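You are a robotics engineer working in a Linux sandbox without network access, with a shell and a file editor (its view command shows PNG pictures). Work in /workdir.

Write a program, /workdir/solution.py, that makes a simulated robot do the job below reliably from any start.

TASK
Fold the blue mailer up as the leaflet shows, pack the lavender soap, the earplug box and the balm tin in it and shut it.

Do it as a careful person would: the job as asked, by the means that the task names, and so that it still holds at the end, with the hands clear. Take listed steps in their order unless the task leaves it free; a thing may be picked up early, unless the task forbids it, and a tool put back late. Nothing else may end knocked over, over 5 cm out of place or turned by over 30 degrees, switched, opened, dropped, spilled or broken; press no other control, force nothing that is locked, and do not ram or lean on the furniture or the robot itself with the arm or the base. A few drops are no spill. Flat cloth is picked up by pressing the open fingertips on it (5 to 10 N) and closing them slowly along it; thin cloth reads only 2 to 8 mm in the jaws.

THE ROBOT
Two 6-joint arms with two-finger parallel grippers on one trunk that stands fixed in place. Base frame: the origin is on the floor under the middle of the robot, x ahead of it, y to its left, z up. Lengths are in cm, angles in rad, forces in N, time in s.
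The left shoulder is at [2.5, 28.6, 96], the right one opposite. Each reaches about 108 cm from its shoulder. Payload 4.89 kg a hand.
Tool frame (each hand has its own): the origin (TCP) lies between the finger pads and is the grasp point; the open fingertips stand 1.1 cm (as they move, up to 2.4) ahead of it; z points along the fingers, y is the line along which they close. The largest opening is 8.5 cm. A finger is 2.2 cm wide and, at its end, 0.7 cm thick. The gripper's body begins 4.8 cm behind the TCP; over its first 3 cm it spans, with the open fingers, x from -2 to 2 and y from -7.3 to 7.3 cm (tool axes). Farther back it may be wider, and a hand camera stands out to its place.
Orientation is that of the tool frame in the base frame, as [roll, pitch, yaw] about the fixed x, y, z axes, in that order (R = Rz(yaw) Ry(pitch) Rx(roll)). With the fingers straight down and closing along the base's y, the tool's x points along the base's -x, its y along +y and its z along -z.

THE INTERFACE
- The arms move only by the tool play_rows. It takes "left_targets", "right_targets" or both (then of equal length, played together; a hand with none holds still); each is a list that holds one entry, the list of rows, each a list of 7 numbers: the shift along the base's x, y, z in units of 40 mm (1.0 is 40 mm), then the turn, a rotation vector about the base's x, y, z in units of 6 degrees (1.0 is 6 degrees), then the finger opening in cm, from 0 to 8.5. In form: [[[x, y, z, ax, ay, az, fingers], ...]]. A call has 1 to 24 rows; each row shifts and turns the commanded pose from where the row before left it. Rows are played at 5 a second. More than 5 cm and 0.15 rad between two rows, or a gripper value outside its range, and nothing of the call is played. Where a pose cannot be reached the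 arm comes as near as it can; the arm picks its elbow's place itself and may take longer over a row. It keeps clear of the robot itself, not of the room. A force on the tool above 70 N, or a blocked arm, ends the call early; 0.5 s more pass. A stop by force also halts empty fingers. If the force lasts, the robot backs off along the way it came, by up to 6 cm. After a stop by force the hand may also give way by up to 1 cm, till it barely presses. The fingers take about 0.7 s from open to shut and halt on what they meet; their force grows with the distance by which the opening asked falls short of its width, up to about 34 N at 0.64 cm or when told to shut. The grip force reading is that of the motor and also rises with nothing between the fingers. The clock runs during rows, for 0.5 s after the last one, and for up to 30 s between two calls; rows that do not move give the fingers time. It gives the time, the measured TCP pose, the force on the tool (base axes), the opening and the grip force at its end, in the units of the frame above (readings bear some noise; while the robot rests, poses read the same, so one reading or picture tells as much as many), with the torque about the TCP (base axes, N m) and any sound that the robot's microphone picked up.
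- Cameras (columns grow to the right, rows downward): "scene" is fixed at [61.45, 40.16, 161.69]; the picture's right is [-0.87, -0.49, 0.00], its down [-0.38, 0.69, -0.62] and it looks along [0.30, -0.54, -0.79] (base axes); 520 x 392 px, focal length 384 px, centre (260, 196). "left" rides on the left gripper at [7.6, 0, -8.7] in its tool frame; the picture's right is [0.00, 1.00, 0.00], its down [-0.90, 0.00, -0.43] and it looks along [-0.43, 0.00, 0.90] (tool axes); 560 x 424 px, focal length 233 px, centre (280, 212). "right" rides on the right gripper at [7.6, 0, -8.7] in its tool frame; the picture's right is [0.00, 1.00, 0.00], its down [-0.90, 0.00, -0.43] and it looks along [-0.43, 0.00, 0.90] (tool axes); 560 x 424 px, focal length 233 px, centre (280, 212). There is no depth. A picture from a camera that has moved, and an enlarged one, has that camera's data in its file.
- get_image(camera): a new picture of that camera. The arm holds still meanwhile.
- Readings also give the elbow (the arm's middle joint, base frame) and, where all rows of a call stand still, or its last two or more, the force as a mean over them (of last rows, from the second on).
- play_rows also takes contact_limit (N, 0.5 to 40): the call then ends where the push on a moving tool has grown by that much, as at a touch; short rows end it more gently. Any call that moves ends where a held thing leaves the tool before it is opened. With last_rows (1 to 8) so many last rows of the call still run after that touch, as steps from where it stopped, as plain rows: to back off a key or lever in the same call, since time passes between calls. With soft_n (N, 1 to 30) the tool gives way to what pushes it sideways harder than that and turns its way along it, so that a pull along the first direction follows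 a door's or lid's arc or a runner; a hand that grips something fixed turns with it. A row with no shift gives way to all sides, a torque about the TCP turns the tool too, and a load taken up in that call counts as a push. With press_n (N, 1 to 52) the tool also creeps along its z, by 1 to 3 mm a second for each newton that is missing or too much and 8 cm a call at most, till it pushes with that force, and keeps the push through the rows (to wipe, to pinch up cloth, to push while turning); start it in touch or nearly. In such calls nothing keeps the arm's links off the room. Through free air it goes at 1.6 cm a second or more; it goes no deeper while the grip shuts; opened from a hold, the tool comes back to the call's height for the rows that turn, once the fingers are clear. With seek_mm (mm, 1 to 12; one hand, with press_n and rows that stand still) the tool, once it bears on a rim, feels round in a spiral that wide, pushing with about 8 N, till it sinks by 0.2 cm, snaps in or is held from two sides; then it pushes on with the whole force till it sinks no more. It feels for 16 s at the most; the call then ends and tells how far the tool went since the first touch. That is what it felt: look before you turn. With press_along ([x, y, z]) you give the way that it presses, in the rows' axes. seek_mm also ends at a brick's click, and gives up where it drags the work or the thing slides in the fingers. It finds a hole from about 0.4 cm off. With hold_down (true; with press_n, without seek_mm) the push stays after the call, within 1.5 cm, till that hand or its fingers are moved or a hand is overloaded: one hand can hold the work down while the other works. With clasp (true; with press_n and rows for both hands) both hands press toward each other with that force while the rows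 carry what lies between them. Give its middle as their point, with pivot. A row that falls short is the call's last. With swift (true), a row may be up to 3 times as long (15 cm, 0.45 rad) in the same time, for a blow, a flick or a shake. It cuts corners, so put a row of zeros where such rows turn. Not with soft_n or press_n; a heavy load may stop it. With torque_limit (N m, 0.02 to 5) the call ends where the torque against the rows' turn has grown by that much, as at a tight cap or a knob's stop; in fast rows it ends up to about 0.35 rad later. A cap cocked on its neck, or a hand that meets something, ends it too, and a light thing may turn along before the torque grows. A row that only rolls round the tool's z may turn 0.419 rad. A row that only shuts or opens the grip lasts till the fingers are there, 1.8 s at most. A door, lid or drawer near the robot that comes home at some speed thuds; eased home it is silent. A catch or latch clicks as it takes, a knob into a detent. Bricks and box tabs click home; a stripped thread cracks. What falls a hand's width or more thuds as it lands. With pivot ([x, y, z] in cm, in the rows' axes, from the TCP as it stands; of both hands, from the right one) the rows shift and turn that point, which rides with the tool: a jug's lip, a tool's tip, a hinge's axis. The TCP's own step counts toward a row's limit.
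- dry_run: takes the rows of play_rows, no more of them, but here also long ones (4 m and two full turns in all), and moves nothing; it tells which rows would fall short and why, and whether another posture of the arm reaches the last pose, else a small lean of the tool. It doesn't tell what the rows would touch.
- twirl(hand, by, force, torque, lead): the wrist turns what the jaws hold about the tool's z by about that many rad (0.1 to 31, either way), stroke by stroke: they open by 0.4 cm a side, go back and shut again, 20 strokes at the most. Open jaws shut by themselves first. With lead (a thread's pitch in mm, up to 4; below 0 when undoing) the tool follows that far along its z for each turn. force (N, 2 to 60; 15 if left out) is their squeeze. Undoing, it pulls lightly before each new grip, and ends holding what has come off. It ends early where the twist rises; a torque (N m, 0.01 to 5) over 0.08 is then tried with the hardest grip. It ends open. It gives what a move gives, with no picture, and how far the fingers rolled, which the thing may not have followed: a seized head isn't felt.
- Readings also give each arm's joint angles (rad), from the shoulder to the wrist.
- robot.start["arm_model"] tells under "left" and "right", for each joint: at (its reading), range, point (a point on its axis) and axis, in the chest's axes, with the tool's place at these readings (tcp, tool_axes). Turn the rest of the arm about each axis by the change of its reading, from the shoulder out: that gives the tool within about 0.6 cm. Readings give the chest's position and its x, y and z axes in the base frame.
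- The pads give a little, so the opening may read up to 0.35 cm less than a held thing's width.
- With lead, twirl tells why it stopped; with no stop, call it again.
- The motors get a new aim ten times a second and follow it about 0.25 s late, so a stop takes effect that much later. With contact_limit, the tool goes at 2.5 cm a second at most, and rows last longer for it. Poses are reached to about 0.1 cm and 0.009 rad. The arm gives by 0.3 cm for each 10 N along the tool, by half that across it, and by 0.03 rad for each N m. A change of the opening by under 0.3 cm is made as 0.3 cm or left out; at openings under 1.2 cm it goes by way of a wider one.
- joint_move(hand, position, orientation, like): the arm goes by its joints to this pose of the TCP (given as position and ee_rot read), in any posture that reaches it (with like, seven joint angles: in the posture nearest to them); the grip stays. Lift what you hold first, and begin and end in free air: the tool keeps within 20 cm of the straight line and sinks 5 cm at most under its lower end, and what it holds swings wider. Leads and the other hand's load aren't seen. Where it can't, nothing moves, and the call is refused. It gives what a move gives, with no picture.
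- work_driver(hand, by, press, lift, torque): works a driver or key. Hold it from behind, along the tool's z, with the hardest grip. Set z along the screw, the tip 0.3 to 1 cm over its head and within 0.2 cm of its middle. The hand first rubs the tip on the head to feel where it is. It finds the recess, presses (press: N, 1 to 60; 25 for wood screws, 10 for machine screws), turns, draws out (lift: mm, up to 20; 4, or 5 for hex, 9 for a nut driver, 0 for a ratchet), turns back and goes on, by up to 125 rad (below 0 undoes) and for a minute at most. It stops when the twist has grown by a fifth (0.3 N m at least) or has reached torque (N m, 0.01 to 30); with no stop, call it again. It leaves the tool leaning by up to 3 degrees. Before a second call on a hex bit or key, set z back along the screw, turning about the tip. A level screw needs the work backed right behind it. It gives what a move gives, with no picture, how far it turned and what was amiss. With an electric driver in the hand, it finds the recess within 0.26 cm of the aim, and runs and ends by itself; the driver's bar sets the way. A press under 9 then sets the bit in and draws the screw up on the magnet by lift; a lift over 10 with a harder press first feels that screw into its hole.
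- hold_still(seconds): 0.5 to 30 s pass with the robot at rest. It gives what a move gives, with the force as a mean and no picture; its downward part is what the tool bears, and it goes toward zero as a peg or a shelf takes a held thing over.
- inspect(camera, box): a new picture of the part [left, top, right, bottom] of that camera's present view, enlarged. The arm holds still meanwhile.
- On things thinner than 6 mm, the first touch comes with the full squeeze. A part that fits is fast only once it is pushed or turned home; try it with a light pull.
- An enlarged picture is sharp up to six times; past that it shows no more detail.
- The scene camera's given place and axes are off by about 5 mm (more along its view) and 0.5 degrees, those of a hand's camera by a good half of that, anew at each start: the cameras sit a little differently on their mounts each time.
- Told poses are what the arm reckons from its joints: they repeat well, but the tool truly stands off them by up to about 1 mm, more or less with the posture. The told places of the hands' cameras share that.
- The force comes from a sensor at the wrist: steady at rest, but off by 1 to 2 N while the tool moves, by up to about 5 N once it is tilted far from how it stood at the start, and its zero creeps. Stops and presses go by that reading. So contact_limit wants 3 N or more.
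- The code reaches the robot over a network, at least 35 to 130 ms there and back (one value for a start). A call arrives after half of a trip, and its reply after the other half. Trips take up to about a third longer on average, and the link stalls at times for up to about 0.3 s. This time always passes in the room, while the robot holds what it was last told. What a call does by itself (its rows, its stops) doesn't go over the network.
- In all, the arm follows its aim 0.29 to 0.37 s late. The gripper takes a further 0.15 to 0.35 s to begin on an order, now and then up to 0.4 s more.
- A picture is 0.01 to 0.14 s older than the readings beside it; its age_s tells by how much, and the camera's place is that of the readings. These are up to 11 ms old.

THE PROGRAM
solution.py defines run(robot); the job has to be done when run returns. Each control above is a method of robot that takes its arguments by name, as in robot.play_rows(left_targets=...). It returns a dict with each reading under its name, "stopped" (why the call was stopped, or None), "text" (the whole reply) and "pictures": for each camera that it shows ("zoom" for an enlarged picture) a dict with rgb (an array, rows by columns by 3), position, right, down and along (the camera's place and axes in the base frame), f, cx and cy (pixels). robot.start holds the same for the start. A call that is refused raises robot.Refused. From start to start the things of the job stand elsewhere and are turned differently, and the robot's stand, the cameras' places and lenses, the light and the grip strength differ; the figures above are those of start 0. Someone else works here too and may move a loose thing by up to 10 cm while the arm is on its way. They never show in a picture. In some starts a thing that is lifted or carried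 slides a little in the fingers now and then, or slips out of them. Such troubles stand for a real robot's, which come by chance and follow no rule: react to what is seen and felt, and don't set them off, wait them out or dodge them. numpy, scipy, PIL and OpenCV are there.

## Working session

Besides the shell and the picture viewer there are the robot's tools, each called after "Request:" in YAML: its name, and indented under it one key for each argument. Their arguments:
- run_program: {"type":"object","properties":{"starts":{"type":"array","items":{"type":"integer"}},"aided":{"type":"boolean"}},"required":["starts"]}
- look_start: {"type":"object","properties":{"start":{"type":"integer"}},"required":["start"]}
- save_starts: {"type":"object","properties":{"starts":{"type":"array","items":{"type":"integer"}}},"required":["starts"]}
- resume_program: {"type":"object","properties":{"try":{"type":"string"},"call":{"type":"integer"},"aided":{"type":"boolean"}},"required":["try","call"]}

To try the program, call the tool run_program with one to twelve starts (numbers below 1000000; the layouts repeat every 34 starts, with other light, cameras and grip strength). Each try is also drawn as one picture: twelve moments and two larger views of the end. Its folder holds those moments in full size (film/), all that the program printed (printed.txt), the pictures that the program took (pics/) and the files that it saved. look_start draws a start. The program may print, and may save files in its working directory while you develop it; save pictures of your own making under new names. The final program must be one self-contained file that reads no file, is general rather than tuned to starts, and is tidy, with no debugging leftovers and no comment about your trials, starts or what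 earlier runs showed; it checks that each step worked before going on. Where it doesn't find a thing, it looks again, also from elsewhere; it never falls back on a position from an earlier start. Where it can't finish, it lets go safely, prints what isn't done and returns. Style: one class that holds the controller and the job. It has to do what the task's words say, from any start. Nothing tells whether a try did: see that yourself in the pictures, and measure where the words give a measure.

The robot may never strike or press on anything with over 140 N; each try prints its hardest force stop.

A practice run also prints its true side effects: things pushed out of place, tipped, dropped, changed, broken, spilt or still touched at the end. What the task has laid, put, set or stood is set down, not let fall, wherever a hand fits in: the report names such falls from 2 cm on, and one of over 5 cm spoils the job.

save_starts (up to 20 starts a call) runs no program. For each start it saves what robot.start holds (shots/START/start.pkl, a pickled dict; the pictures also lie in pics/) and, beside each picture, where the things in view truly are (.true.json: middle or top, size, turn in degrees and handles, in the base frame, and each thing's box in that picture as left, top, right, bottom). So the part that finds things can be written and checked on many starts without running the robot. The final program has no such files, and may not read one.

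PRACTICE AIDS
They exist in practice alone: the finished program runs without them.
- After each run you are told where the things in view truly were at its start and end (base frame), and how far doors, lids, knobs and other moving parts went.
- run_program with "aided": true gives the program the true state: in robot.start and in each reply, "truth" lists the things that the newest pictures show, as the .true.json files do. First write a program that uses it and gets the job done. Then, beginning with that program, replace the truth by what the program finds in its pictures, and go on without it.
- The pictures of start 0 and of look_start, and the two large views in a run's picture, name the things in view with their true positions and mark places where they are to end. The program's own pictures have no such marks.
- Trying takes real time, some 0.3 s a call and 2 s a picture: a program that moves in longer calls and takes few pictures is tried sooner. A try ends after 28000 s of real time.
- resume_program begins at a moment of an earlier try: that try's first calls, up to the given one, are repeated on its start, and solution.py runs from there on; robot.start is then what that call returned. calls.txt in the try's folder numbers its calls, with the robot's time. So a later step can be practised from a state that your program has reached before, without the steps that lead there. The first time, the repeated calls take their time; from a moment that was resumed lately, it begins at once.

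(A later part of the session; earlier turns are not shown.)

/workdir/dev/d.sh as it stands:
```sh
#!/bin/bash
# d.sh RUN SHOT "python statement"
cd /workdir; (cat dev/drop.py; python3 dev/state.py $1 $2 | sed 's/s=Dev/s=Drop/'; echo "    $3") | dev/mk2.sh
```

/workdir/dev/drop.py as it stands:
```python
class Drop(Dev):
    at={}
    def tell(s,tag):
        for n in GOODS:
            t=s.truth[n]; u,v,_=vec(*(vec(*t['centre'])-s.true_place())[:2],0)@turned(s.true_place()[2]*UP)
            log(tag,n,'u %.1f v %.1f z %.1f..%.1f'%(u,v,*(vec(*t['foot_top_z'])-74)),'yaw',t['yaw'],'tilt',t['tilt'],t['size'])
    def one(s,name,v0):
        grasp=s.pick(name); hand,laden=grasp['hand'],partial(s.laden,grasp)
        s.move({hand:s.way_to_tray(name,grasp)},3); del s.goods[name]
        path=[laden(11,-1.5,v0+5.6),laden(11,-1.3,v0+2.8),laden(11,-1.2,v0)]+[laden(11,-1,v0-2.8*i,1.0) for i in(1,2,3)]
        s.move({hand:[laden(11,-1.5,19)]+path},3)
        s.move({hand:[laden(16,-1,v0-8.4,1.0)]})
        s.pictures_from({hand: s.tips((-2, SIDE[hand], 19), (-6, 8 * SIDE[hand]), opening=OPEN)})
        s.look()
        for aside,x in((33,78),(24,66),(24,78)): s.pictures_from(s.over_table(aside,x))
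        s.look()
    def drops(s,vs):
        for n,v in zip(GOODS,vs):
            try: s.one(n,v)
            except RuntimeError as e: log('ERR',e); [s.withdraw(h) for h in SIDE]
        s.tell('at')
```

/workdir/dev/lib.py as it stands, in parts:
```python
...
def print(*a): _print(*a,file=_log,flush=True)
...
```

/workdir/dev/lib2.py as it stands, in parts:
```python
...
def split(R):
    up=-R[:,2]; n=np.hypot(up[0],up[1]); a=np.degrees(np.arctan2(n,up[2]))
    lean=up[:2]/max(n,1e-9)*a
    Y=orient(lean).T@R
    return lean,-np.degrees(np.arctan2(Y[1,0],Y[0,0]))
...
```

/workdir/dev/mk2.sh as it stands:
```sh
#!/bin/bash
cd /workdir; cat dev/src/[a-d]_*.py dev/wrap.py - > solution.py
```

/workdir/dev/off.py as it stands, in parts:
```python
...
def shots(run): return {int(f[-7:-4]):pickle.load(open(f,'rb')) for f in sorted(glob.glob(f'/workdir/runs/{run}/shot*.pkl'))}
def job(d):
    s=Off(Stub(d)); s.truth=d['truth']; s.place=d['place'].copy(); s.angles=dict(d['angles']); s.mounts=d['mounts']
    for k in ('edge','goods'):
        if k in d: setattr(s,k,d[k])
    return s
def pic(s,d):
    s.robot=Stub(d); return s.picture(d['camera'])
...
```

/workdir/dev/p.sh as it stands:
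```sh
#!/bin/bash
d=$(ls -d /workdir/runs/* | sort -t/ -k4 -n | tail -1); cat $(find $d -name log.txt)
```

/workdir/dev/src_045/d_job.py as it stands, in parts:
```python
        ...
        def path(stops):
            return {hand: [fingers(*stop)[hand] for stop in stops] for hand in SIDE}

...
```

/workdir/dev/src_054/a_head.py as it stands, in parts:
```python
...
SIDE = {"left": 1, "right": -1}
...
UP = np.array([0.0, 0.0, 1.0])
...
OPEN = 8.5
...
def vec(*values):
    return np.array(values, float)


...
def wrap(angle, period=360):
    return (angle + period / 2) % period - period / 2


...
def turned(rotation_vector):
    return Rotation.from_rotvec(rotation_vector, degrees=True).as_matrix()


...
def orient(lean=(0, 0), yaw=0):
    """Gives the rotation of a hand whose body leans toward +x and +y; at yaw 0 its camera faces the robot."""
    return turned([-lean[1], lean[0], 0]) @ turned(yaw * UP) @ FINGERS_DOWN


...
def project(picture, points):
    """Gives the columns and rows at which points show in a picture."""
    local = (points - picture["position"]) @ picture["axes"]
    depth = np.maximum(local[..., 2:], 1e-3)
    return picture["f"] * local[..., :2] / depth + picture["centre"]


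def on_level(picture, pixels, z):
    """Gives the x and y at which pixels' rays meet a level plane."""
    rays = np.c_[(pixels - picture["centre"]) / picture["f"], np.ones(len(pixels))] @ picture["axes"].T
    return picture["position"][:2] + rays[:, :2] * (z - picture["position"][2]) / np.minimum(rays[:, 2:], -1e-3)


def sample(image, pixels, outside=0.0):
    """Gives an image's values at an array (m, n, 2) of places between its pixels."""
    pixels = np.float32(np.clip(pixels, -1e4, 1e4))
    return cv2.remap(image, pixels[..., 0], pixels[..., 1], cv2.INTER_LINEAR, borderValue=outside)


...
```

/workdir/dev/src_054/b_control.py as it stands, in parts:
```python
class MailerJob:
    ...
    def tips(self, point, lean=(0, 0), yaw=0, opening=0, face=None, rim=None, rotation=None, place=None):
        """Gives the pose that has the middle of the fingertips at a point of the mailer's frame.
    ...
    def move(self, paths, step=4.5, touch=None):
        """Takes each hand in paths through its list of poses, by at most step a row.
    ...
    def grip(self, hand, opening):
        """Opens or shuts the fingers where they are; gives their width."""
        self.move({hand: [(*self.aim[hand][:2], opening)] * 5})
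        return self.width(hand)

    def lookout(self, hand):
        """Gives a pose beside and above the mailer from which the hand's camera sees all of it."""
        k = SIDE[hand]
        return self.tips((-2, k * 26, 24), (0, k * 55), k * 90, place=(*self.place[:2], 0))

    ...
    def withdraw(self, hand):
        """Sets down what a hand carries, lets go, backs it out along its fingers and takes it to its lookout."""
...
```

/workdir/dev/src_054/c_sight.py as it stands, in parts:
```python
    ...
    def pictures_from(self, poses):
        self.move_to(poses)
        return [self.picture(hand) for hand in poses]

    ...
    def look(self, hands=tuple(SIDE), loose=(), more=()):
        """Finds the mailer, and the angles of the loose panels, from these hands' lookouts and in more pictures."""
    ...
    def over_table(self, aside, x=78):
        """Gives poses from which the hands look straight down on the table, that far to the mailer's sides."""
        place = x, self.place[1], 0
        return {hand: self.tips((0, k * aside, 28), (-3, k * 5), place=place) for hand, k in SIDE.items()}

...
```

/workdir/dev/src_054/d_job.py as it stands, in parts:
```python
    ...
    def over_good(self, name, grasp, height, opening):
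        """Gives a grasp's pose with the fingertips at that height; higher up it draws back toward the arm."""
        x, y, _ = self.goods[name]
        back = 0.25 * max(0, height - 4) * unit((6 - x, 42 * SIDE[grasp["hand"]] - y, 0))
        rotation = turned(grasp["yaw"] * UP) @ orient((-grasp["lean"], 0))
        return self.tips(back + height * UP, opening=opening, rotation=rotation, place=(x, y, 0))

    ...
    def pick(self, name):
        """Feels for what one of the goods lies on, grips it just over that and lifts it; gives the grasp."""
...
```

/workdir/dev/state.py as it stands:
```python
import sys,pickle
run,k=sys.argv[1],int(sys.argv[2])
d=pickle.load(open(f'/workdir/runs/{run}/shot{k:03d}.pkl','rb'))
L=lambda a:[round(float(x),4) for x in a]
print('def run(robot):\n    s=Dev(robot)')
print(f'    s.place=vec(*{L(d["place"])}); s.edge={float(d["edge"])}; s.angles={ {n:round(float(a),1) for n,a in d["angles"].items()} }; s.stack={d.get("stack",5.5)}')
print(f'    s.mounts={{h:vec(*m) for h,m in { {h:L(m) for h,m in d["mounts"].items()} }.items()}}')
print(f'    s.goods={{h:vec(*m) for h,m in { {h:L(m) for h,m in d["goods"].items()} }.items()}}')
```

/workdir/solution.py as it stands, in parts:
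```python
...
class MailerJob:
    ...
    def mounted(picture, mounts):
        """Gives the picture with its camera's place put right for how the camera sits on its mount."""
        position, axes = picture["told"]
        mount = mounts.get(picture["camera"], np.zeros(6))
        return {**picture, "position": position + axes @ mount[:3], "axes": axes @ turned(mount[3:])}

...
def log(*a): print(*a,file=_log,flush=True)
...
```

View /workdir/view/a.png

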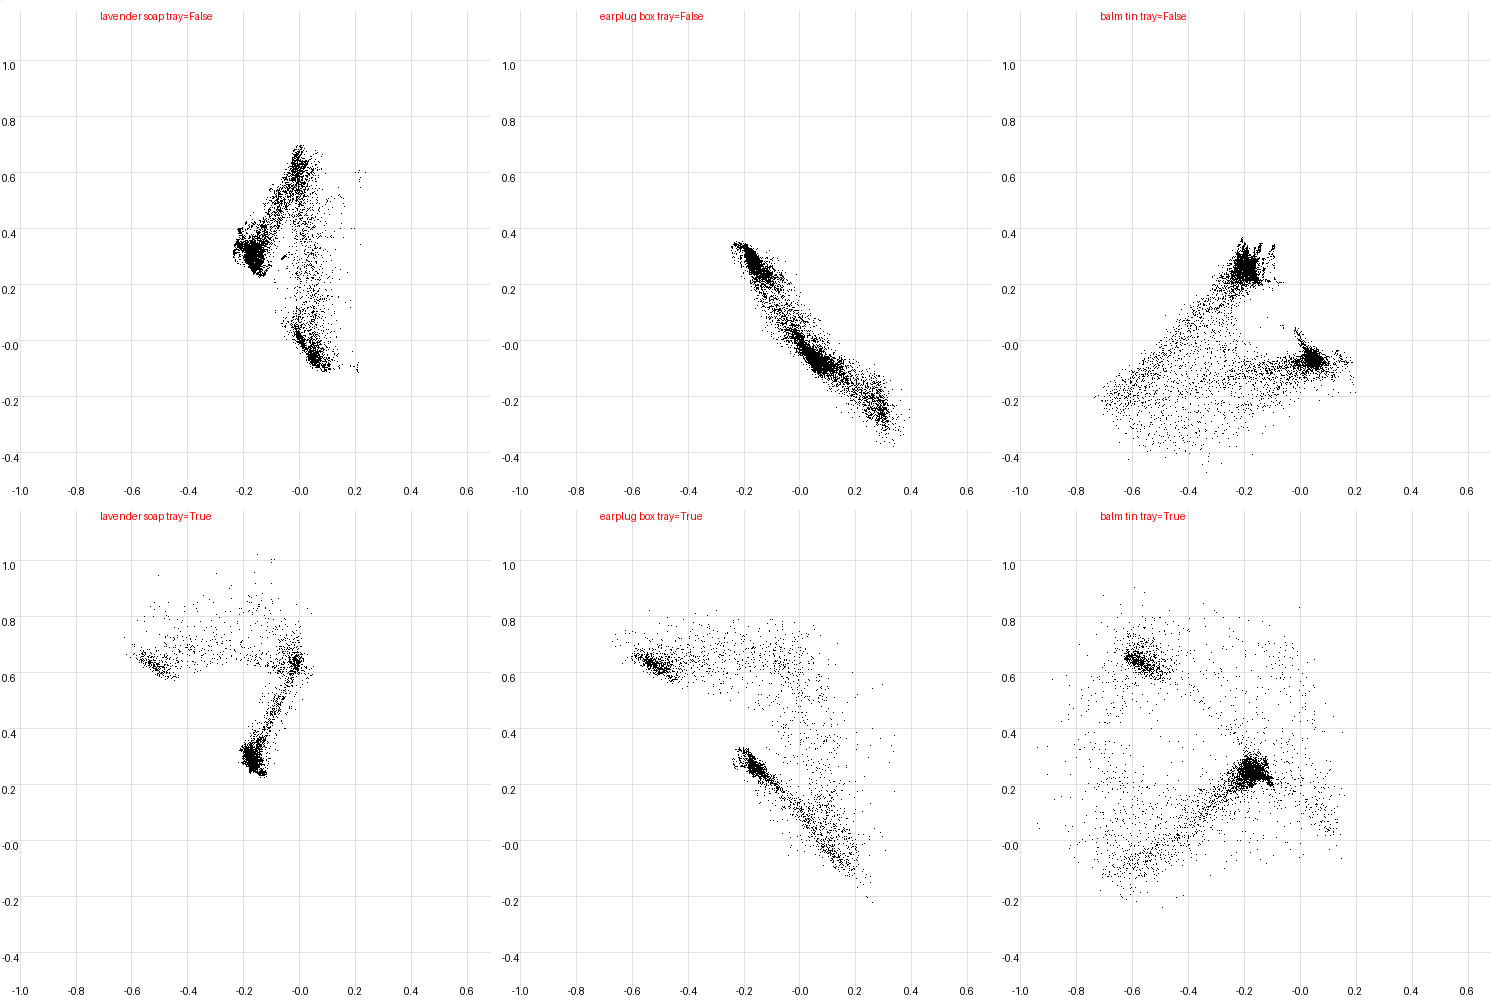

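View /workdir/view/b.png

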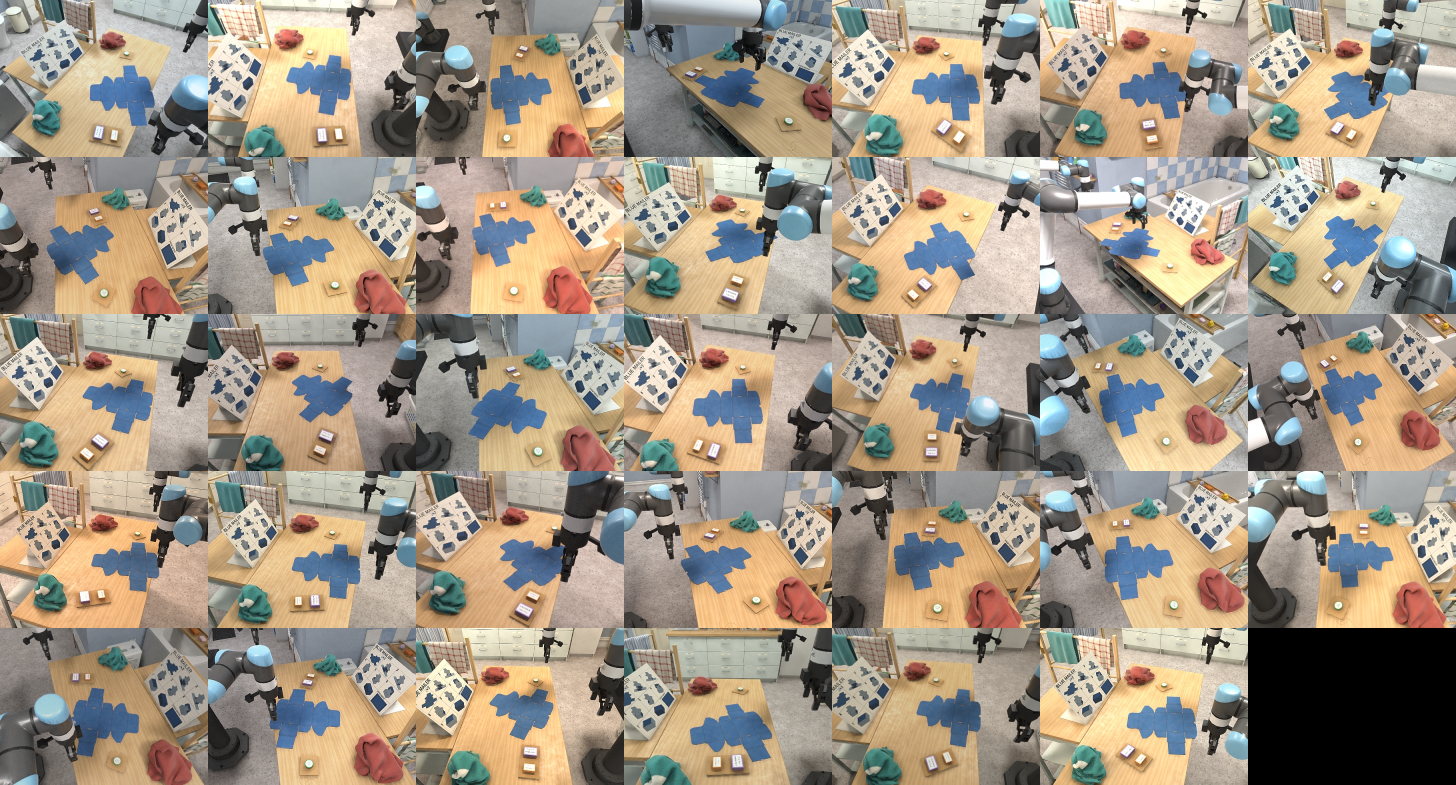

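```bash
cd /workdir; grep -n "self.note\|dev_found" dev/src/*.py | cut -c1-160; sed -n 36,40p dev/src/a_head.py
cat > dev/fg.py <<'EOF'
"""candidate finder, offline"""
import itertools, cv2, numpy as np
from collections import namedtuple
from solution import vec, turned, UP, project, sample, on_level, wrap
GOODS = {
    "lavender soap": {"size": (7.0, 4.8, 1.8), "label": (6.1, 4.0), "round": False, "colour": (0.03, 0.6, 0.22)},
    "earplug box": {"size": (5.6, 3.6, 1.7), "label": (4.9, 2.95), "round": False, "colour": (0.3, -0.24, 0.24)},
    "balm tin": {"size": (4.3, 4.3, 1.7), "label": (3.45, 3.45), "round": True, "colour": (-0.55, -0.12, 0.4)},
}
WHITE = (-0.18, 0.28, 0.2)
FACE_UP, FACE_DOWN, ON_SIDE, ON_END = (0, 0, 0), (180, 0, 0), (90, 0, 0), (0, 90, 0)
RESTS = FACE_UP, FACE_DOWN, ON_SIDE, ON_END
Sighting = namedtuple("Sighting", "place ground size share rest score")

def good_surface(good):
    half, rows = vec(*good["size"]) / 2, []
    cells = [(np.arange(count) + 0.5) / count * 2 - 1 for count in np.round(half / 0.21)]
    for axis, sign in itertools.product(range(3), (-1, 1)):
        for cell in itertools.product(*cells[:axis], [sign], *cells[axis + 1:]):
            point, normal = cell * half, sign * np.eye(3)[axis]
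            label = cell[2] == 1 and np.all(2 * np.abs(point[:2]) < good["label"])
            if not good["round"]:
                rows.append((*point, *normal, not label, label))
                continue
            point[:2] *= np.abs(point[:2]).max() / np.hypot(*point[:2])
            normal = normal if axis == 2 else point * (1, 1, 0) / half
            if cell[2] == -1:
                rows.append((*point, *normal, 0, 1))
                if max(np.abs(cell[:2])) > 0.85: rows.append((*point * (1.45, 1.45, 1), *normal, 0, -1.5))
            elif point[2] > 0:
                rows.append((*point, *normal, not label, label))
    return np.array(rows, np.float32)
SURF={n:good_surface(g) for n,g in GOODS.items()}

def likeness(self, picture, colour):
    red, green, blue = cv2.split(np.log(cv2.GaussianBlur(picture["rgb"], (0, 0), 0.7) + 6))
    chroma = np.dstack([red - green, blue - green])
    table = project(picture, np.dstack(np.broadcast_arrays(self.edge + np.arange(45)[:, None], np.arange(-60, 40), self.table)))
    chroma -= np.median(sample(chroma, table)[sample(picture["card"], table) < -0.9], axis=0)
    return np.dstack([np.maximum(1 - np.linalg.norm(chroma - np.float32(c[:2]), axis=2) / c[2], -1) * picture["free"] for c in (colour, WHITE)])

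def match_good(pictures, likes, surface, places, z):
    axes = turned(places[:, 2:] * UP)
    scores = wholes = 0
    for picture, like in zip(pictures, likes):
        eyes = np.einsum("hi,hij->hj", picture["position"] - np.c_[places[:, :2], np.full(len(places), z)], axes)
        local = (surface[:, :3] - np.float32(eyes)[:, None]) @ np.float32(axes.transpose(0, 2, 1) @ picture["axes"])
        depth = np.maximum(local[..., 2], 1)
        pixels = picture["f"] * local[..., :2] / depth[..., None] + picture["centre"]
        weights = np.maximum(eyes @ surface[:, 3:6].T - np.sum(surface[:, :3] * surface[:, 3:6], axis=1), 0) / np.linalg.norm(eyes,axis=1,keepdims=True) ** 3
        seen = sample(like, pixels)
        score = np.sum(weights * (seen[..., 0] * surface[:, 6] + seen[..., 1] * surface[:, 7]), axis=1)
        scores = scores + np.maximum(score, 0)
        wholes = wholes + (score > 0) * (weights @ np.abs(surface[:, 6:]).sum(axis=1))
    return scores, scores / np.maximum(wholes, 1e-9)

def find_good(self, name, pictures, grounds=(0, 0.9), rests=RESTS):
    good = GOODS[name]
    likes = [likeness(self, picture, good["colour"]) for picture in pictures]
    blobs = []
    for picture, like in zip(pictures, likes):
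        for mask in cv2.split(np.uint8(like > 0.1)):
            _, _, stats, middles = cv2.connectedComponentsWithStats(mask)
            middles = middles[(15 < stats[:, 4]) & (stats[:, 4] < 12000)]
            if len(middles): blobs.append((picture, middles))
    found = []
    for rest, ground in itertools.product(rests, grounds):
        if rest==ON_END and good['round']: continue
        size = np.abs(turned(rest) @ good["size"]); z = self.table + ground + size[2] / 2
        surface = SURF[name].copy(); surface[:, :6] = (surface[:, :6].reshape(-1, 3) @ turned(rest).T).reshape(-1, 6)
        surface = surface[surface[:, 5] > -0.9]
        spots = np.vstack([on_level(picture, middles, z + 0.85) for picture, middles in blobs]+[np.zeros((0,2))])
        spots = spots[(self.edge < spots[:, 0]) & (spots[:, 0] < self.edge + 45) & (np.abs(spots[:,1]+10)<70)]
        if not len(spots): continue
        spots = spots[np.unique(np.round(spots), axis=0, return_index=True)[1]]
        places = np.array([(*spot, yaw) for spot in spots for yaw in range(0, 180 if size[2] < 2 else 360, 20)])
        for step in (0.8, 0.5, 0.3, 0.15, 0.07, 0):
            scores, shares = match_good(pictures, likes, surface, places, z)
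            best = np.argsort(-scores)[:4 if step > 0.4 else 1]
            if not step: break
            places = (places[best, None] + step * np.array(list(itertools.product((0, -1, 1), (0, -1, 1), (0, -14, 14))))).reshape(-1, 3)
        found.append(Sighting(places[best[0]], ground, size, shares[best[0]], rest, scores[best[0]]))
    return sorted(found,key=lambda f:-f.score)
EOF
cat > dev/g3.py <<'EOF'
import sys,time; sys.path.insert(0,'/workdir/dev')
from off import *
import fg
RN={fg.FACE_UP:'up',fg.FACE_DOWN:'dn',fg.ON_SIDE:'side',fg.ON_END:'end'}
def show(F,t,n):
    if not F: return 'none'
    f=F[0]; e=f.place[:2]-t['centre'][:2]
    return '%s g%.1f sh%.2f e%.1f,%.1f,%.0f'%(RN[f.rest],f.ground,f.share,*e,0 if n=='balm tin' else wrap(f.place[2]-t['yaw'],180))
if __name__=='__main__':
  runs=[r for r in sorted(os.listdir('/workdir/runs')) if r[:3] in sys.argv[1:]]
  for run in runs:
    D=shots(run); ks=[k for k in D if 4<k<14 and D[k]['camera']!='scene'][:6]; last=D[[k for k in D if k>13][0]]
    s=job(last); P=[s.mounted(pic(job(D[k]),D[k]),last['mounts']) for k in ks]; t0=time.time()
    print(run,' | '.join(show(fg.find_good(s,n,P),last['truth'][n],n) for n in GOODS),'%.1fs'%(time.time()-t0),flush=True)
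EOF
python3 dev/g3.py 042 045 049 053
```

```text
dev/src/b_control.py:171:            self.note("held")
dev/src/c_sight.py:148:        self.note("confirm %d/%d" % (sum(len(match[0]) for match in matches), sum(match[3] for match in matches)))
dev/src/c_sight.py:208:        self.dev_found = found
dev/src/d_job.py:113:        self.note("back wall over")
dev/src/d_job.py:141:        self.note("front wall over")
dev/src/d_job.py:170:            self.note("ear over")
dev/src/d_job.py:204:        self.note("round ears")
dev/src/d_job.py:209:        self.note("drawn down")
dev/src/d_job.py:268:        self.note("side up")
dev/src/d_job.py:288:        self.note("stood up")
dev/src/d_job.py:306:        self.note("rolled")
dev/src/d_job.py:333:        self.note("eased")
dev/src/d_job.py:443:                self.note(f"{name} seen {seen}")
dev/src/d_job.py:467:        self.note(f"ground {ground:.2f}")
dev/src/d_job.py:473:        self.note("gripped")
dev/src/d_job.py:483:            self.note(f"in tray {seen}")
dev/src/d_job.py:513:        self.note("down")
dev/src/d_job.py:567:        self.note("flap turned")
dev/src/d_job.py:575:        self.note("flap over")
dev/src/d_job.py:597:        self.note("wing over")
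dev/src/d_job.py:616:        self.note("squared")
dev/src/d_job.py:640:        self.note("lid over")
dev/src/d_job.py:644:        self.note("creased")
dev/src/d_job.py:650:        self.note("steered")
dev/src/d_job.py:654:        self.note(f"tucked {self.angles['flap']}")
dev/src/d_job.py:668:        self.note("pressed")
dev/src/d_job.py:687:                self.note(f"TROUBLE {error}")
GOODS = {
    "lavender soap": {"size": (7.0, 4.8, 1.8), "label": (6.1, 4.0), "round": False, "hue": 270, "tint": -0.25},
    "earplug box": {"size": (5.6, 3.6, 1.7), "label": (4.9, 2.95), "round": False, "hue": 28, "tint": 0.02},
    "balm tin": {"size": (4.3, 4.3, 1.7), "label": (3.45, 3.45), "round": True, "hue": 130, "tint": 0.22},
}
042_start0 up g0.9 sh0.66 e0.0,0.1,-0 | up g0.9 sh0.34 e-0.0,0.3,-0 | dn g0.9 sh0.59 e-21.4,64.2,0 2.2s
042_start25 up g0.9 sh0.48 e-0.1,-0.1,0 | up g0.9 sh0.26 e-0.4,-0.3,-0 | dn g0.9 sh0.41 e5.2,59.3,0 1.8s
042_start3 up g0.9 sh0.68 e-0.0,-0.1,-0 | up g0.9 sh0.27 e-0.1,0.1,1 | dn g0.9 sh0.51 e-5.4,73.1,0 1.5s
042_start45 up g0.9 sh0.61 e0.0,0.2,-0 | up g0.9 sh0.33 e-0.3,0.0,-1 | dn g0.9 sh0.54 e-0.1,0.1,0 2.1s
042_start63 up g0.9 sh0.24 e0.1,0.1,0 | up g0.9 sh0.27 e-0.2,-0.0,-0 | dn g0.9 sh0.26 e15.0,61.7,0 1.9s
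042_start9 up g0.9 sh0.49 e0.0,0.1,1 | up g0.9 sh0.32 e-0.1,0.3,-0 | dn g0.9 sh0.54 e-8.1,73.0,0 1.4s
045_start212 up g0.9 sh0.63 e0.1,-0.2,0 | up g0.9 sh0.28 e-0.1,0.1,2 | dn g0.9 sh0.56 e-16.3,62.4,0 1.5s
045_start216 up g0.9 sh0.53 e0.0,0.1,-0 | up g0.9 sh0.30 e-0.3,0.2,-0 | dn g0.9 sh0.59 e0.1,-0.3,0 1.4s
045_start217 up g0.9 sh0.73 e-0.1,-0.0,0 | up g0.9 sh0.30 e-0.1,0.1,2 | dn g0.9 sh0.54 e-0.3,71.2,0 1.4s
045_start218 up g0.9 sh0.56 e0.1,0.0,-0 | up g0.9 sh0.20 e-0.2,0.1,-2 | dn g0.9 sh0.45 e1.6,73.0,0 1.5s
045_start220 up g0.9 sh0.61 e-0.1,0.1,0 | up g0.9 sh0.25 e-0.4,0.2,-0 | dn g0.9 sh0.61 e0.3,-0.0,0 1.4s
045_start221 up g0.9 sh0.58 e0.1,0.1,0 | up g0.9 sh0.21 e-0.1,-0.2,0 | dn g0.9 sh0.58 e0.3,0.0,0 1.4s
049_start222 up g0.9 sh0.64 e-0.1,0.2,-0 | up g0.9 sh0.29 e0.1,0.4,-0 | dn g0.9 sh0.55 e0.2,66.2,0 1.5s
049_start223 up g0.9 sh0.52 e-0.0,0.1,0 | up g0.9 sh0.29 e-0.0,0.4,0 | dn g0.9 sh0.54 e-7.7,74.9,0 1.4s
049_start226 up g0.9 sh0.58 e0.0,0.1,-0 | up g0.9 sh0.25 e-0.3,0.2,-0 | dn g0.9 sh0.54 e0.3,-0.1,0 1.3s
049_start228 up g0.9 sh0.53 e-0.0,0.1,0 | up g0.9 sh0.28 e-0.4,0.1,-1 | dn g0.9 sh0.48 e-4.4,73.5,0 1.5s
049_start230 up g0.9 sh0.37 e0.0,0.1,0 | up g0.9 sh0.17 e-0.3,-0.1,1 | dn g0.9 sh0.57 e0.3,-0.1,0 1.4s
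049_start231 up g0.9 sh0.45 e-0.0,0.0,0 | up g0.9 sh0.29 e-0.3,0.2,1 | dn g0.9 sh0.41 e20.2,58.2,0 1.6s
053_start232 up g0.9 sh0.60 e-0.1,0.0,0 | up g0.9 sh0.23 e-0.2,0.4,1 | dn g0.9 sh0.58 e0.1,0.0,0 1.7s
053_start236 up g0.9 sh0.64 e0.1,-0.0,0 | up g0.9 sh0.33 e-0.2,0.0,-0 | dn g0.9 sh0.58 e-13.6,63.2,0 1.3s
053_start363 up g0.9 sh0.65 e0.0,0.1,0 | up g0.9 sh0.30 e-0.2,0.2,0 | dn g0.9 sh0.30 e-2.5,63.9,0 1.7s
```

```bash
cd /workdir; cat >> dev/drop.py <<'EOF'
    steep=None
    def grasp_for(s,name):
        g=super().grasp_for(name)
        if s.steep and g:
            g['lean']=25
            if s.steep=='side' and name!='balm tin': g['yaw']=wrap(g['yaw']+90,180); g['width']=GOODS[name]['size'][0]
        return g
    def views(s,hand):
        s.look()
        s.pictures_from({hand: s.tips((-2, SIDE[hand], 19), (-6, 8 * SIDE[hand]), opening=OPEN)}); s.move({hand:[s.lookout(hand)]})
        for aside,x in((33,78),(24,66),(24,78)): s.pictures_from(s.over_table(aside,x))
        s.look()
    def stand(s,name,how,u,v,yaw):
        s.steep=how; g=s.pick(name); s.steep=None; hand=g['hand']; k=SIDE[hand]; del s.goods[name]
        L,W,H=GOODS[name]['size']; h=(W if how=='side' else L)/2
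        R=turned((k*90+yaw)*UP)@orient((55,0)); P=lambda z,o,b=0:(lambda p:(p[0]-b*p[1][:,2],p[1],o))(s.tips((u,k*v,z),rotation=R,opening=g['width']))
        s.move({hand:[s.over_good(name,g,14,g['width']-.4),P(14,g['width']-.4),P(h+1.5,g['width']-.4)]},3)
        s.move({hand:[P(h-1,g['width']-.4)]},0.3,touch=3); s.move({hand:[(s.aim[hand][0]+0.15*UP,*s.aim[hand][1:])]}); o=min(OPEN,g['width']+1.5); s.grip(hand,o)
        z=s.aim[hand][0][2]-P(0,o)[0][2]; s.move({hand:[P(z,o,6),P(18,o,6),s.lookout(hand)]},3); return hand
    def stands(s,plan):
        for n,p in zip(GOODS,plan):
            try: s.views(s.stand(n,*p))
            except RuntimeError as e: log('ERR',e); [s.withdraw(h) for h in SIDE]
        s.tell('at')
EOF
dev/d.sh 053_start232 154 "s.look(); s.stands((('side',-2,14,20),('end',0,23,-15),(('end'),-1,13,-25)))"
```

```text
(no output)
```

Request:
resume_program:
  try: "053_start232"
  call: 154
  aided: true

```text
start 232: the program crashed; ended at 370 s after 13 calls; force stops 0; side effects: post soap is still touched; picture: runs/056_start232/film.png
truly, at the start (base frame, cm): blue mailer middle [75.6, -5.3, 74.1], turned -118.0 degrees; lavender soap middle [74.4, 30.2, 75.8], turned -108.0 degrees; blue mailer inside top [76.0, -5.5, 74.3], turned -118.0 degrees; earplug box middle [82.7, 27.5, 75.7], turned -108.0 degrees; balm tin middle [80.6, -36.1, 75.7], turned -40.0 degrees; blue mailer right inner wall middle [66.1, -23.4, 74.1], turned to 0.0 degrees (shut 90.0, open 0.0); blue mailer right wall top middle [68.0, -19.8, 74.1], turned to 0.0 degrees (shut 90.0, open 0.0); small cork mat middle [80.6, -36.1, 74.4], turned 50.0 degrees; blue mailer right outer wall middle [70.0, -16.1, 74.1], turned to -0.0 degrees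 (shut 90.0, open 0.0); blue mailer right back ear middle [78.7, -18.5, 74.1], turned to -0.0 degrees (shut 90.0, open 0.0); blue mailer right lid wing middle [86.7, -22.4, 74.1], turned to 0.0 degrees (shut 90.0, open 0.0); blue mailer right front ear middle [63.0, -10.3, 74.1], turned to -0.0 degrees (shut 90.0, open 0.0); blue mailer back wall middle [83.6, -9.5, 74.1], turned to -0.0 degrees (shut 90.0, open 0.0); blue mailer left front ear middle [72.6, 7.9, 74.1], turned to -0.0 degrees (shut 90.0, open 0.0); long cork mat middle [78.4, 28.9, 74.4], turned -18.0 degrees; blue mailer lid middle [91.5, -13.6, 74.1], turned to -0.0 degrees (shut 90.0, open 0.0)
truly, at the end (base frame, cm): blue mailer middle [64.7, -4.0, 74.1], turned -90.0 degrees; lavender soap middle [74.4, 30.1, 78.1], turned -108.0 degrees; blue mailer inside top [65.1, -4.0, 74.3], turned -90.0 degrees; earplug box middle [82.7, 27.5, 75.7], turned -108.0 degrees; balm tin middle [80.6, -36.1, 75.7], turned -40.0 degrees; long cork mat middle [78.4, 28.9, 74.4], turned -18.0 degrees; blue mailer right lid wing middle [69.9, -14.0, 86.7], turned to 0.0 degrees (shut 90.0, open 0.0); blue mailer left lid wing middle [70.0, 6.0, 86.7], turned to 0.0 degrees (shut 90.0, open 0.0); blue mailer right wall top middle [64.7, -12.0, 81.8], turned to 93.1 degrees (shut 90.0, open 0.0); blue mailer left back ear middle [67.6, 4.0, 77.9], turned to 90.0 degrees (shut 90.0, open 0.0); blue mailer left outer wall middle [64.7, 4.3, 78.0], turned to 89.7 degrees (shut 90.0, open 0.0); blue mailer left wall top middle [64.7, 4.0, 81.8], turned to 91.2 degrees (shut 90.0, open 0.0); blue mailer left inner wall middle [64.7, 3.6, 78.1], turned to 88.3 degrees (shut 90.0, open 0.0); blue mailer left front ear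 middle [61.9, 4.0, 77.9], turned to 90.0 degrees (shut 90.0, open 0.0); blue mailer right outer wall middle [64.7, -12.4, 78.0], turned to 89.7 degrees (shut 90.0, open 0.0); blue mailer tuck flap middle [69.8, -4.0, 95.3], turned to 1.0 degrees (shut 90.0, open 0.0)
truly, parts that move: blue mailer right inner wall turns from 90 (shut) to 0 (open) degrees: 0 at the start, 0 to 86.3 on the way, 86.3 at the end; blue mailer right wall top turns from 90 (shut) to 0 (open) degrees: 0 at the start, 0 to 93.1 on the way, 93.1 at the end; blue mailer right outer wall turns from 90 (shut) to 0 (open) degrees: -0 at the start, -0 to 89.7 on the way, 89.7 at the end; blue mailer right back ear turns from 90 (shut) to 0 (open) degrees: -0 at the start, -0 to 89.7 on the way, 89.7 at the end; blue mailer right lid wing turns from 90 (shut) to 0 (open) degrees: 0 at the start, 0 to 0 on the way, 0 at the end; blue mailer right front ear turns from 90 (shut) to 0 (open) degrees: -0 at the start, -0 to 89.8 on the way, 89.8 at the end; blue mailer back wall turns from 90 (shut) to 0 (open) degrees: -0 at the start, -0 to -0 on the way, -0 at the end; blue mailer left front ear turns from 90 (shut) to 0 (open) degrees: -0 at the start, -0 to 90 on the way, 90 at the end
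Traceback (most recent call last):
  File "solution.py", line 1503, in run
    s.look(); s.stands((('side',-2,14,20),('end',0,23,-15),(('end'),-1,13,-25)))
              ~~~~~~~~^^^^^^^^^^^^^^^^^^^^^^^^^^^^^^^^^^^^^^^^^^^^^^^^^^^^^^^^^^
  File "solution.py", line 1495, in stands
    try: s.views(s.stand(n,*p))
                 ~~~~~~~^^^^^^
  File "solution.py", line 1490, in stand
    s.move({hand:[s.over_good(name,g,14,g['width']-.4),P(14,g['width']-.4),P(h+1.5,g['width']-.4)]},3)
                  ~~~~~~~~~~~^^^^^^^^^^^^^^^^^^^^^^^^^
  File "solution.py", line 1086, in over_good
    x, y, _ = self.goods[name]
              ~~~~~~~~~~^^^^^^
KeyError: 'lavender soap'
```

```bash
cd /workdir; dev/p.sh | grep '^at\|ERR'; dev/d.sh 053_start236 139 "s.look(); s.drops((9.5,8.5,9))"
```

```text
(no output)
```

Request:
resume_program:
  try: "053_start236"
  call: 139
  aided: true

```text
start 236: the program ran to its end; ended at 473 s after 93 calls; force stops 0; side effects: none; picture: runs/057_start236/film.png
truly, at the start (base frame, cm): blue mailer middle [71.5, -18.6, 74.1], turned -94.0 degrees; lavender soap middle [86.4, 17.9, 75.8], turned 117.0 degrees; blue mailer inside top [71.9, -18.6, 74.3], turned -94.0 degrees; earplug box middle [78.6, 13.9, 75.7], turned 117.0 degrees; balm tin middle [92.3, -49.4, 75.7], turned -24.0 degrees; blue mailer right wall top middle [70.4, -35.0, 74.1], turned to 0.0 degrees (shut 90.0, open 0.0); blue mailer right inner wall middle [70.2, -39.0, 74.1], turned to 0.0 degrees (shut 90.0, open 0.0); blue mailer right outer wall middle [70.7, -30.8, 74.1], turned to -0.0 degrees (shut 90.0, open 0.0); blue mailer right front ear middle [62.0, -28.3, 74.1], turned to -0.0 degrees (shut 90.0, open 0.0); blue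 mailer right back ear middle [79.7, -29.5, 74.1], turned to -0.0 degrees (shut 90.0, open 0.0); blue mailer front wall middle [62.6, -18.0, 74.1], turned to -0.0 degrees (shut 90.0, open 0.0); blue mailer back wall middle [80.5, -19.2, 74.1], turned to -0.0 degrees (shut 90.0, open 0.0); blue mailer right lid wing middle [88.5, -29.8, 74.1], turned to 0.0 degrees (shut 90.0, open 0.0); blue mailer left inner wall middle [72.9, 1.8, 74.2], turned to -0.0 degrees (shut 90.0, open 0.0); blue mailer left front ear middle [63.4, -7.8, 74.1], turned to -0.0 degrees (shut 90.0, open 0.0); blue mailer lid middle [89.3, -19.8, 74.1], turned to -0.0 degrees (shut 90.0, open 0.0)
truly, at the end (base frame, cm): blue mailer middle [69.9, -11.0, 74.1], turned -90.0 degrees; lavender soap middle [68.5, -9.1, 75.2], turned -180.0 degrees; blue mailer inside top [70.3, -11.0, 74.3], turned -90.0 degrees; earplug box middle [68.6, -4.4, 76.1], turned -180.0 degrees; balm tin middle [69.7, -14.2, 75.1], turned 10.0 degrees; blue mailer left lid wing middle [75.0, -0.9, 86.7], turned to 0.0 degrees (shut 90.0, open 0.0); blue mailer right lid wing middle [75.2, -21.0, 86.7], turned to 0.0 degrees (shut 90.0, open 0.0); blue mailer left wall top middle [69.9, -3.0, 81.8], turned to 91.3 degrees (shut 90.0, open 0.0); blue mailer right wall top middle [70.0, -19.0, 81.8], turned to 92.4 degrees (shut 90.0, open 0.0); long cork mat middle [82.7, 16.0, 74.4], turned -153.0 degrees; blue mailer left outer wall middle [69.9, -2.6, 78.0], turned to 89.6 degrees (shut 90.0, open 0.0); blue mailer tuck flap middle [75.0, -10.9, 95.3], turned to 1.0 degrees (shut 90.0, open 0.0); blue mailer right outer wall middle [70.0, -19.3, 78.0], turned to 89.7 degrees (shut 90.0, open 0.0); blue mailer left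 front ear middle [67.0, -3.0, 77.9], turned to 89.5 degrees (shut 90.0, open 0.0); blue mailer left inner wall middle [69.9, -3.3, 78.1], turned to 88.1 degrees (shut 90.0, open 0.0); blue mailer right front ear middle [67.1, -19.0, 77.9], turned to 89.5 degrees (shut 90.0, open 0.0)
truly, parts that move: blue mailer right wall top turns from 90 (shut) to 0 (open) degrees: 0 at the start, 0 to 98.6 on the way, 92.4 at the end; blue mailer right inner wall turns from 90 (shut) to 0 (open) degrees: 0 at the start, 0 to 99.6 on the way, 87 at the end; blue mailer right outer wall turns from 90 (shut) to 0 (open) degrees: -0 at the start, -0 to 90.1 on the way, 89.7 at the end; blue mailer right front ear turns from 90 (shut) to 0 (open) degrees: -0 at the start, -1.9 to 172 on the way, 89.5 at the end; blue mailer right back ear turns from 90 (shut) to 0 (open) degrees: -0 at the start, -1.5 to 167.1 on the way, 89.5 at the end; blue mailer front wall turns from 90 (shut) to 0 (open) degrees: -0 at the start, -6.2 to 135.4 on the way, 89.4 at the end; blue mailer back wall turns from 90 (shut) to 0 (open) degrees: -0 at the start, -0.8 to 135.2 on the way, 89.5 at the end; blue mailer right lid wing turns from 90 (shut) to 0 (open) degrees: 0 at the start, 0 to 0 on the way, 0 at the end
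```

```bash
cd /workdir; dev/p.sh | grep '^at\|ERR'
```

```text
at lavender soap u -1.4 v 1.9 z 0.3..2.1 yaw -180.0 tilt 180 [7.0, 4.8, 1.8]
at earplug box u -1.3 v 6.6 z 0.3..3.9 yaw -180.0 tilt 90 [5.6, 3.6, 1.7]
at balm tin u -0.2 v -3.2 z 0.3..2.0 yaw 10.0 tilt 180 [4.3, 4.2, 1.7]
```

```bash
cd /workdir; python3 - <<'EOF'
s=open('dev/drop.py').read()
s=s.replace("k=SIDE[hand]; del s.goods[name]\n","k=SIDE[hand]; s.move({hand:[s.over_good(name,g,14,g['width']-.4)]},3); del s.goods[name]\n").replace("s.move({hand:[s.over_good(name,g,14,g['width']-.4),P(14","s.move({hand:[P(14")
open('dev/drop.py','w').write(s)
EOF
dev/d.sh 053_start232 154 "s.look(); s.stands((('side',-2,14,20),('end',0,23,-15),(('end'),-1,13,-25)))"
```

```text
(no output)
```

Request:
resume_program:
  try: "053_start232"
  call: 154
  aided: true

```text
start 232: the program ran to its end; ended at 506 s after 105 calls; force stops 0; side effects: none; picture: runs/058_start232/film.png
truly, at the start (base frame, cm): blue mailer middle [75.6, -5.3, 74.1], turned -118.0 degrees; lavender soap middle [74.4, 30.2, 75.8], turned -108.0 degrees; blue mailer inside top [76.0, -5.5, 74.3], turned -118.0 degrees; earplug box middle [82.7, 27.5, 75.7], turned -108.0 degrees; balm tin middle [80.6, -36.1, 75.7], turned -40.0 degrees; blue mailer right inner wall middle [66.1, -23.4, 74.1], turned to 0.0 degrees (shut 90.0, open 0.0); blue mailer right wall top middle [68.0, -19.8, 74.1], turned to 0.0 degrees (shut 90.0, open 0.0); small cork mat middle [80.6, -36.1, 74.4], turned 50.0 degrees; blue mailer right outer wall middle [70.0, -16.1, 74.1], turned to -0.0 degrees (shut 90.0, open 0.0); blue mailer right back ear middle [78.7, -18.5, 74.1], turned to -0.0 degrees (shut 90.0, open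 0.0); blue mailer right lid wing middle [86.7, -22.4, 74.1], turned to 0.0 degrees (shut 90.0, open 0.0); blue mailer right front ear middle [63.0, -10.3, 74.1], turned to -0.0 degrees (shut 90.0, open 0.0); blue mailer back wall middle [83.6, -9.5, 74.1], turned to -0.0 degrees (shut 90.0, open 0.0); blue mailer left front ear middle [72.6, 7.9, 74.1], turned to -0.0 degrees (shut 90.0, open 0.0); long cork mat middle [78.4, 28.9, 74.4], turned -18.0 degrees; blue mailer lid middle [91.5, -13.6, 74.1], turned to -0.0 degrees (shut 90.0, open 0.0)
truly, at the end (base frame, cm): blue mailer middle [64.7, -4.0, 74.1], turned -90.0 degrees; lavender soap middle [62.5, 10.5, 76.4], turned 20.0 degrees; blue mailer inside top [65.1, -4.0, 74.3], turned -90.0 degrees; earplug box middle [65.0, 19.5, 76.8], turned 75.0 degrees; balm tin middle [62.7, -16.9, 76.1], turned 168.0 degrees; blue mailer left lid wing middle [70.0, 6.0, 86.7], turned to 0.0 degrees (shut 90.0, open 0.0); blue mailer right lid wing middle [69.9, -14.0, 86.7], turned to 0.0 degrees (shut 90.0, open 0.0); blue mailer left wall top middle [64.7, 4.0, 81.8], turned to 91.2 degrees (shut 90.0, open 0.0); blue mailer right wall top middle [64.7, -12.0, 81.8], turned to 93.1 degrees (shut 90.0, open 0.0); blue mailer right outer wall middle [64.7, -12.4, 78.0], turned to 89.7 degrees (shut 90.0, open 0.0); blue mailer left outer wall middle [64.7, 4.3, 78.0], turned to 89.7 degrees (shut 90.0, open 0.0); blue mailer tuck flap middle [69.8, -4.0, 95.3], turned to 1.0 degrees (shut 90.0, open 0.0); blue mailer right front ear middle [61.8, -12.0, 77.9], turned to 89.8 degrees (shut 90.0, open 0.0); blue mailer left front ear middle [61.9, 4.0, 77.9], turned to 90.0 degrees (shut 90.0, open 0.0); blue mailer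 left inner wall middle [64.7, 3.6, 78.1], turned to 88.3 degrees (shut 90.0, open 0.0); blue mailer right inner wall middle [64.7, -11.7, 78.1], turned to 86.3 degrees (shut 90.0, open 0.0)
truly, parts that move: blue mailer right inner wall turns from 90 (shut) to 0 (open) degrees: 0 at the start, 0 to 86.3 on the way, 86.3 at the end; blue mailer right wall top turns from 90 (shut) to 0 (open) degrees: 0 at the start, 0 to 93.1 on the way, 93.1 at the end; blue mailer right outer wall turns from 90 (shut) to 0 (open) degrees: -0 at the start, -0 to 89.7 on the way, 89.7 at the end; blue mailer right back ear turns from 90 (shut) to 0 (open) degrees: -0 at the start, -0 to 89.7 on the way, 89.7 at the end; blue mailer right lid wing turns from 90 (shut) to 0 (open) degrees: 0 at the start, 0 to 0 on the way, 0 at the end; blue mailer right front ear turns from 90 (shut) to 0 (open) degrees: -0 at the start, -0 to 89.8 on the way, 89.8 at the end; blue mailer back wall turns from 90 (shut) to 0 (open) degrees: -0 at the start, -0 to 89.4 on the way, 89.4 at the end; blue mailer left front ear turns from 90 (shut) to 0 (open) degrees: -0 at the start, -0 to 90 on the way, 90 at the end
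```

```bash
cd /workdir; dev/p.sh | grep '^at\|ERR'; dev/d.sh 053_start236 139 "s.look(); s.stands((('end',1,19,-30),('side',-2,13,10),(('end'),-2,20,40)))"
```

```text
at lavender soap u -2.2 v 14.5 z 0.0..4.8 yaw 20.0 tilt 90 [7.0, 4.8, 1.8]
at earplug box u 0.3 v 23.5 z 0.0..5.6 yaw 75.0 tilt 90 [5.6, 3.6, 1.7]
at balm tin u -2.0 v -12.9 z -0.5..4.8 yaw 168.0 tilt 87 [4.3, 4.2, 1.7]
```

Request:
resume_program:
  try: "053_start236"
  call: 139
  aided: true

```text
start 236: the program ran to its end; ended at 498 s after 105 calls; force stops 0; side effects: none; picture: runs/059_start236/film.png
truly, at the start (base frame, cm): blue mailer middle [71.5, -18.6, 74.1], turned -94.0 degrees; lavender soap middle [86.4, 17.9, 75.8], turned 117.0 degrees; blue mailer inside top [71.9, -18.6, 74.3], turned -94.0 degrees; earplug box middle [78.6, 13.9, 75.7], turned 117.0 degrees; balm tin middle [92.3, -49.4, 75.7], turned -24.0 degrees; blue mailer right wall top middle [70.4, -35.0, 74.1], turned to 0.0 degrees (shut 90.0, open 0.0); blue mailer right inner wall middle [70.2, -39.0, 74.1], turned to 0.0 degrees (shut 90.0, open 0.0); blue mailer right outer wall middle [70.7, -30.8, 74.1], turned to -0.0 degrees (shut 90.0, open 0.0); blue mailer right front ear middle [62.0, -28.3, 74.1], turned to -0.0 degrees (shut 90.0, open 0.0); blue mailer right back ear middle [79.7, -29.5, 74.1], turned to -0.0 degrees (shut 90.0, open 0.0); blue mailer front wall middle [62.6, -18.0, 74.1], turned to -0.0 degrees (shut 90.0, open 0.0); blue mailer back wall middle [80.5, -19.2, 74.1], turned to -0.0 degrees (shut 90.0, open 0.0); blue mailer right lid wing middle [88.5, -29.8, 74.1], turned to 0.0 degrees (shut 90.0, open 0.0); blue mailer left inner wall middle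 [72.9, 1.8, 74.2], turned to -0.0 degrees (shut 90.0, open 0.0); blue mailer left front ear middle [63.4, -7.8, 74.1], turned to -0.0 degrees (shut 90.0, open 0.0); blue mailer lid middle [89.3, -19.8, 74.1], turned to -0.0 degrees (shut 90.0, open 0.0)
truly, at the end (base frame, cm): blue mailer middle [69.9, -10.9, 74.1], turned -90.0 degrees; lavender soap middle [71.3, 8.5, 77.5], turned 61.0 degrees; blue mailer inside top [70.3, -10.9, 74.3], turned -90.0 degrees; earplug box middle [68.6, 2.4, 75.8], turned -168.0 degrees; balm tin middle [68.4, -31.3, 76.1], turned -132.0 degrees; blue mailer left lid wing middle [75.0, -0.9, 86.7], turned to 0.0 degrees (shut 90.0, open 0.0); blue mailer right lid wing middle [75.2, -20.9, 86.7], turned to 0.0 degrees (shut 90.0, open 0.0); blue mailer left wall top middle [69.9, -2.9, 81.8], turned to 91.3 degrees (shut 90.0, open 0.0); blue mailer right wall top middle [70.0, -19.0, 81.8], turned to 92.5 degrees (shut 90.0, open 0.0); blue mailer tuck flap middle [75.0, -10.9, 95.3], turned to 1.0 degrees (shut 90.0, open 0.0); long cork mat middle [82.7, 16.0, 74.4], turned -153.0 degrees; blue mailer left outer wall middle [69.9, -2.6, 78.0], turned to 89.6 degrees (shut 90.0, open 0.0); blue mailer right outer wall middle [70.0, -19.3, 78.0], turned to 89.6 degrees (shut 90.0, open 0.0); blue mailer left front ear middle [67.0, -2.9, 77.9], turned to 89.5 degrees (shut 90.0, open 0.0); blue mailer left inner wall middle [69.9, -3.3, 78.1], turned to 88.1 degrees (shut 90.0, open 0.0); blue mailer right front ear middle [67.1, -19.0, 77.9], turned to 89.5 degrees (shut 90.0, open 0.0)
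truly, parts that move: blue mailer right wall top turns from 90 (shut) to 0 (open) degrees: 0 at the start, 0 to 92.5 on the way, 92.5 at the end; blue mailer right inner wall turns from 90 (shut) to 0 (open) degrees: 0 at the start, 0 to 87 on the way, 87 at the end; blue mailer right outer wall turns from 90 (shut) to 0 (open) degrees: -0 at the start, -0 to 89.6 on the way, 89.6 at the end; blue mailer right front ear turns from 90 (shut) to 0 (open) degrees: -0 at the start, -0 to 89.5 on the way, 89.5 at the end; blue mailer right back ear turns from 90 (shut) to 0 (open) degrees: -0 at the start, -0 to 89.5 on the way, 89.5 at the end; blue mailer front wall turns from 90 (shut) to 0 (open) degrees: -0 at the start, -0 to 89.4 on the way, 89.4 at the end; blue mailer back wall turns from 90 (shut) to 0 (open) degrees: -0 at the start, -0 to 89.4 on the way, 89.4 at the end; blue mailer right lid wing turns from 90 (shut) to 0 (open) degrees: 0 at the start, 0 to 0 on the way, 0 at the end
```

```bash
cd /workdir; dev/p.sh | grep '^at\|ERR'
```

```text
at lavender soap u 1.4 v 19.4 z 0.0..7.0 yaw 61.0 tilt 90 [7.0, 4.8, 1.8]
at earplug box u -1.3 v 13.3 z 0.0..3.6 yaw -168.0 tilt 90 [5.6, 3.6, 1.7]
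at balm tin u -1.5 v -20.4 z -0.7..5.0 yaw -132.0 tilt 87 [4.3, 4.2, 1.7]
```

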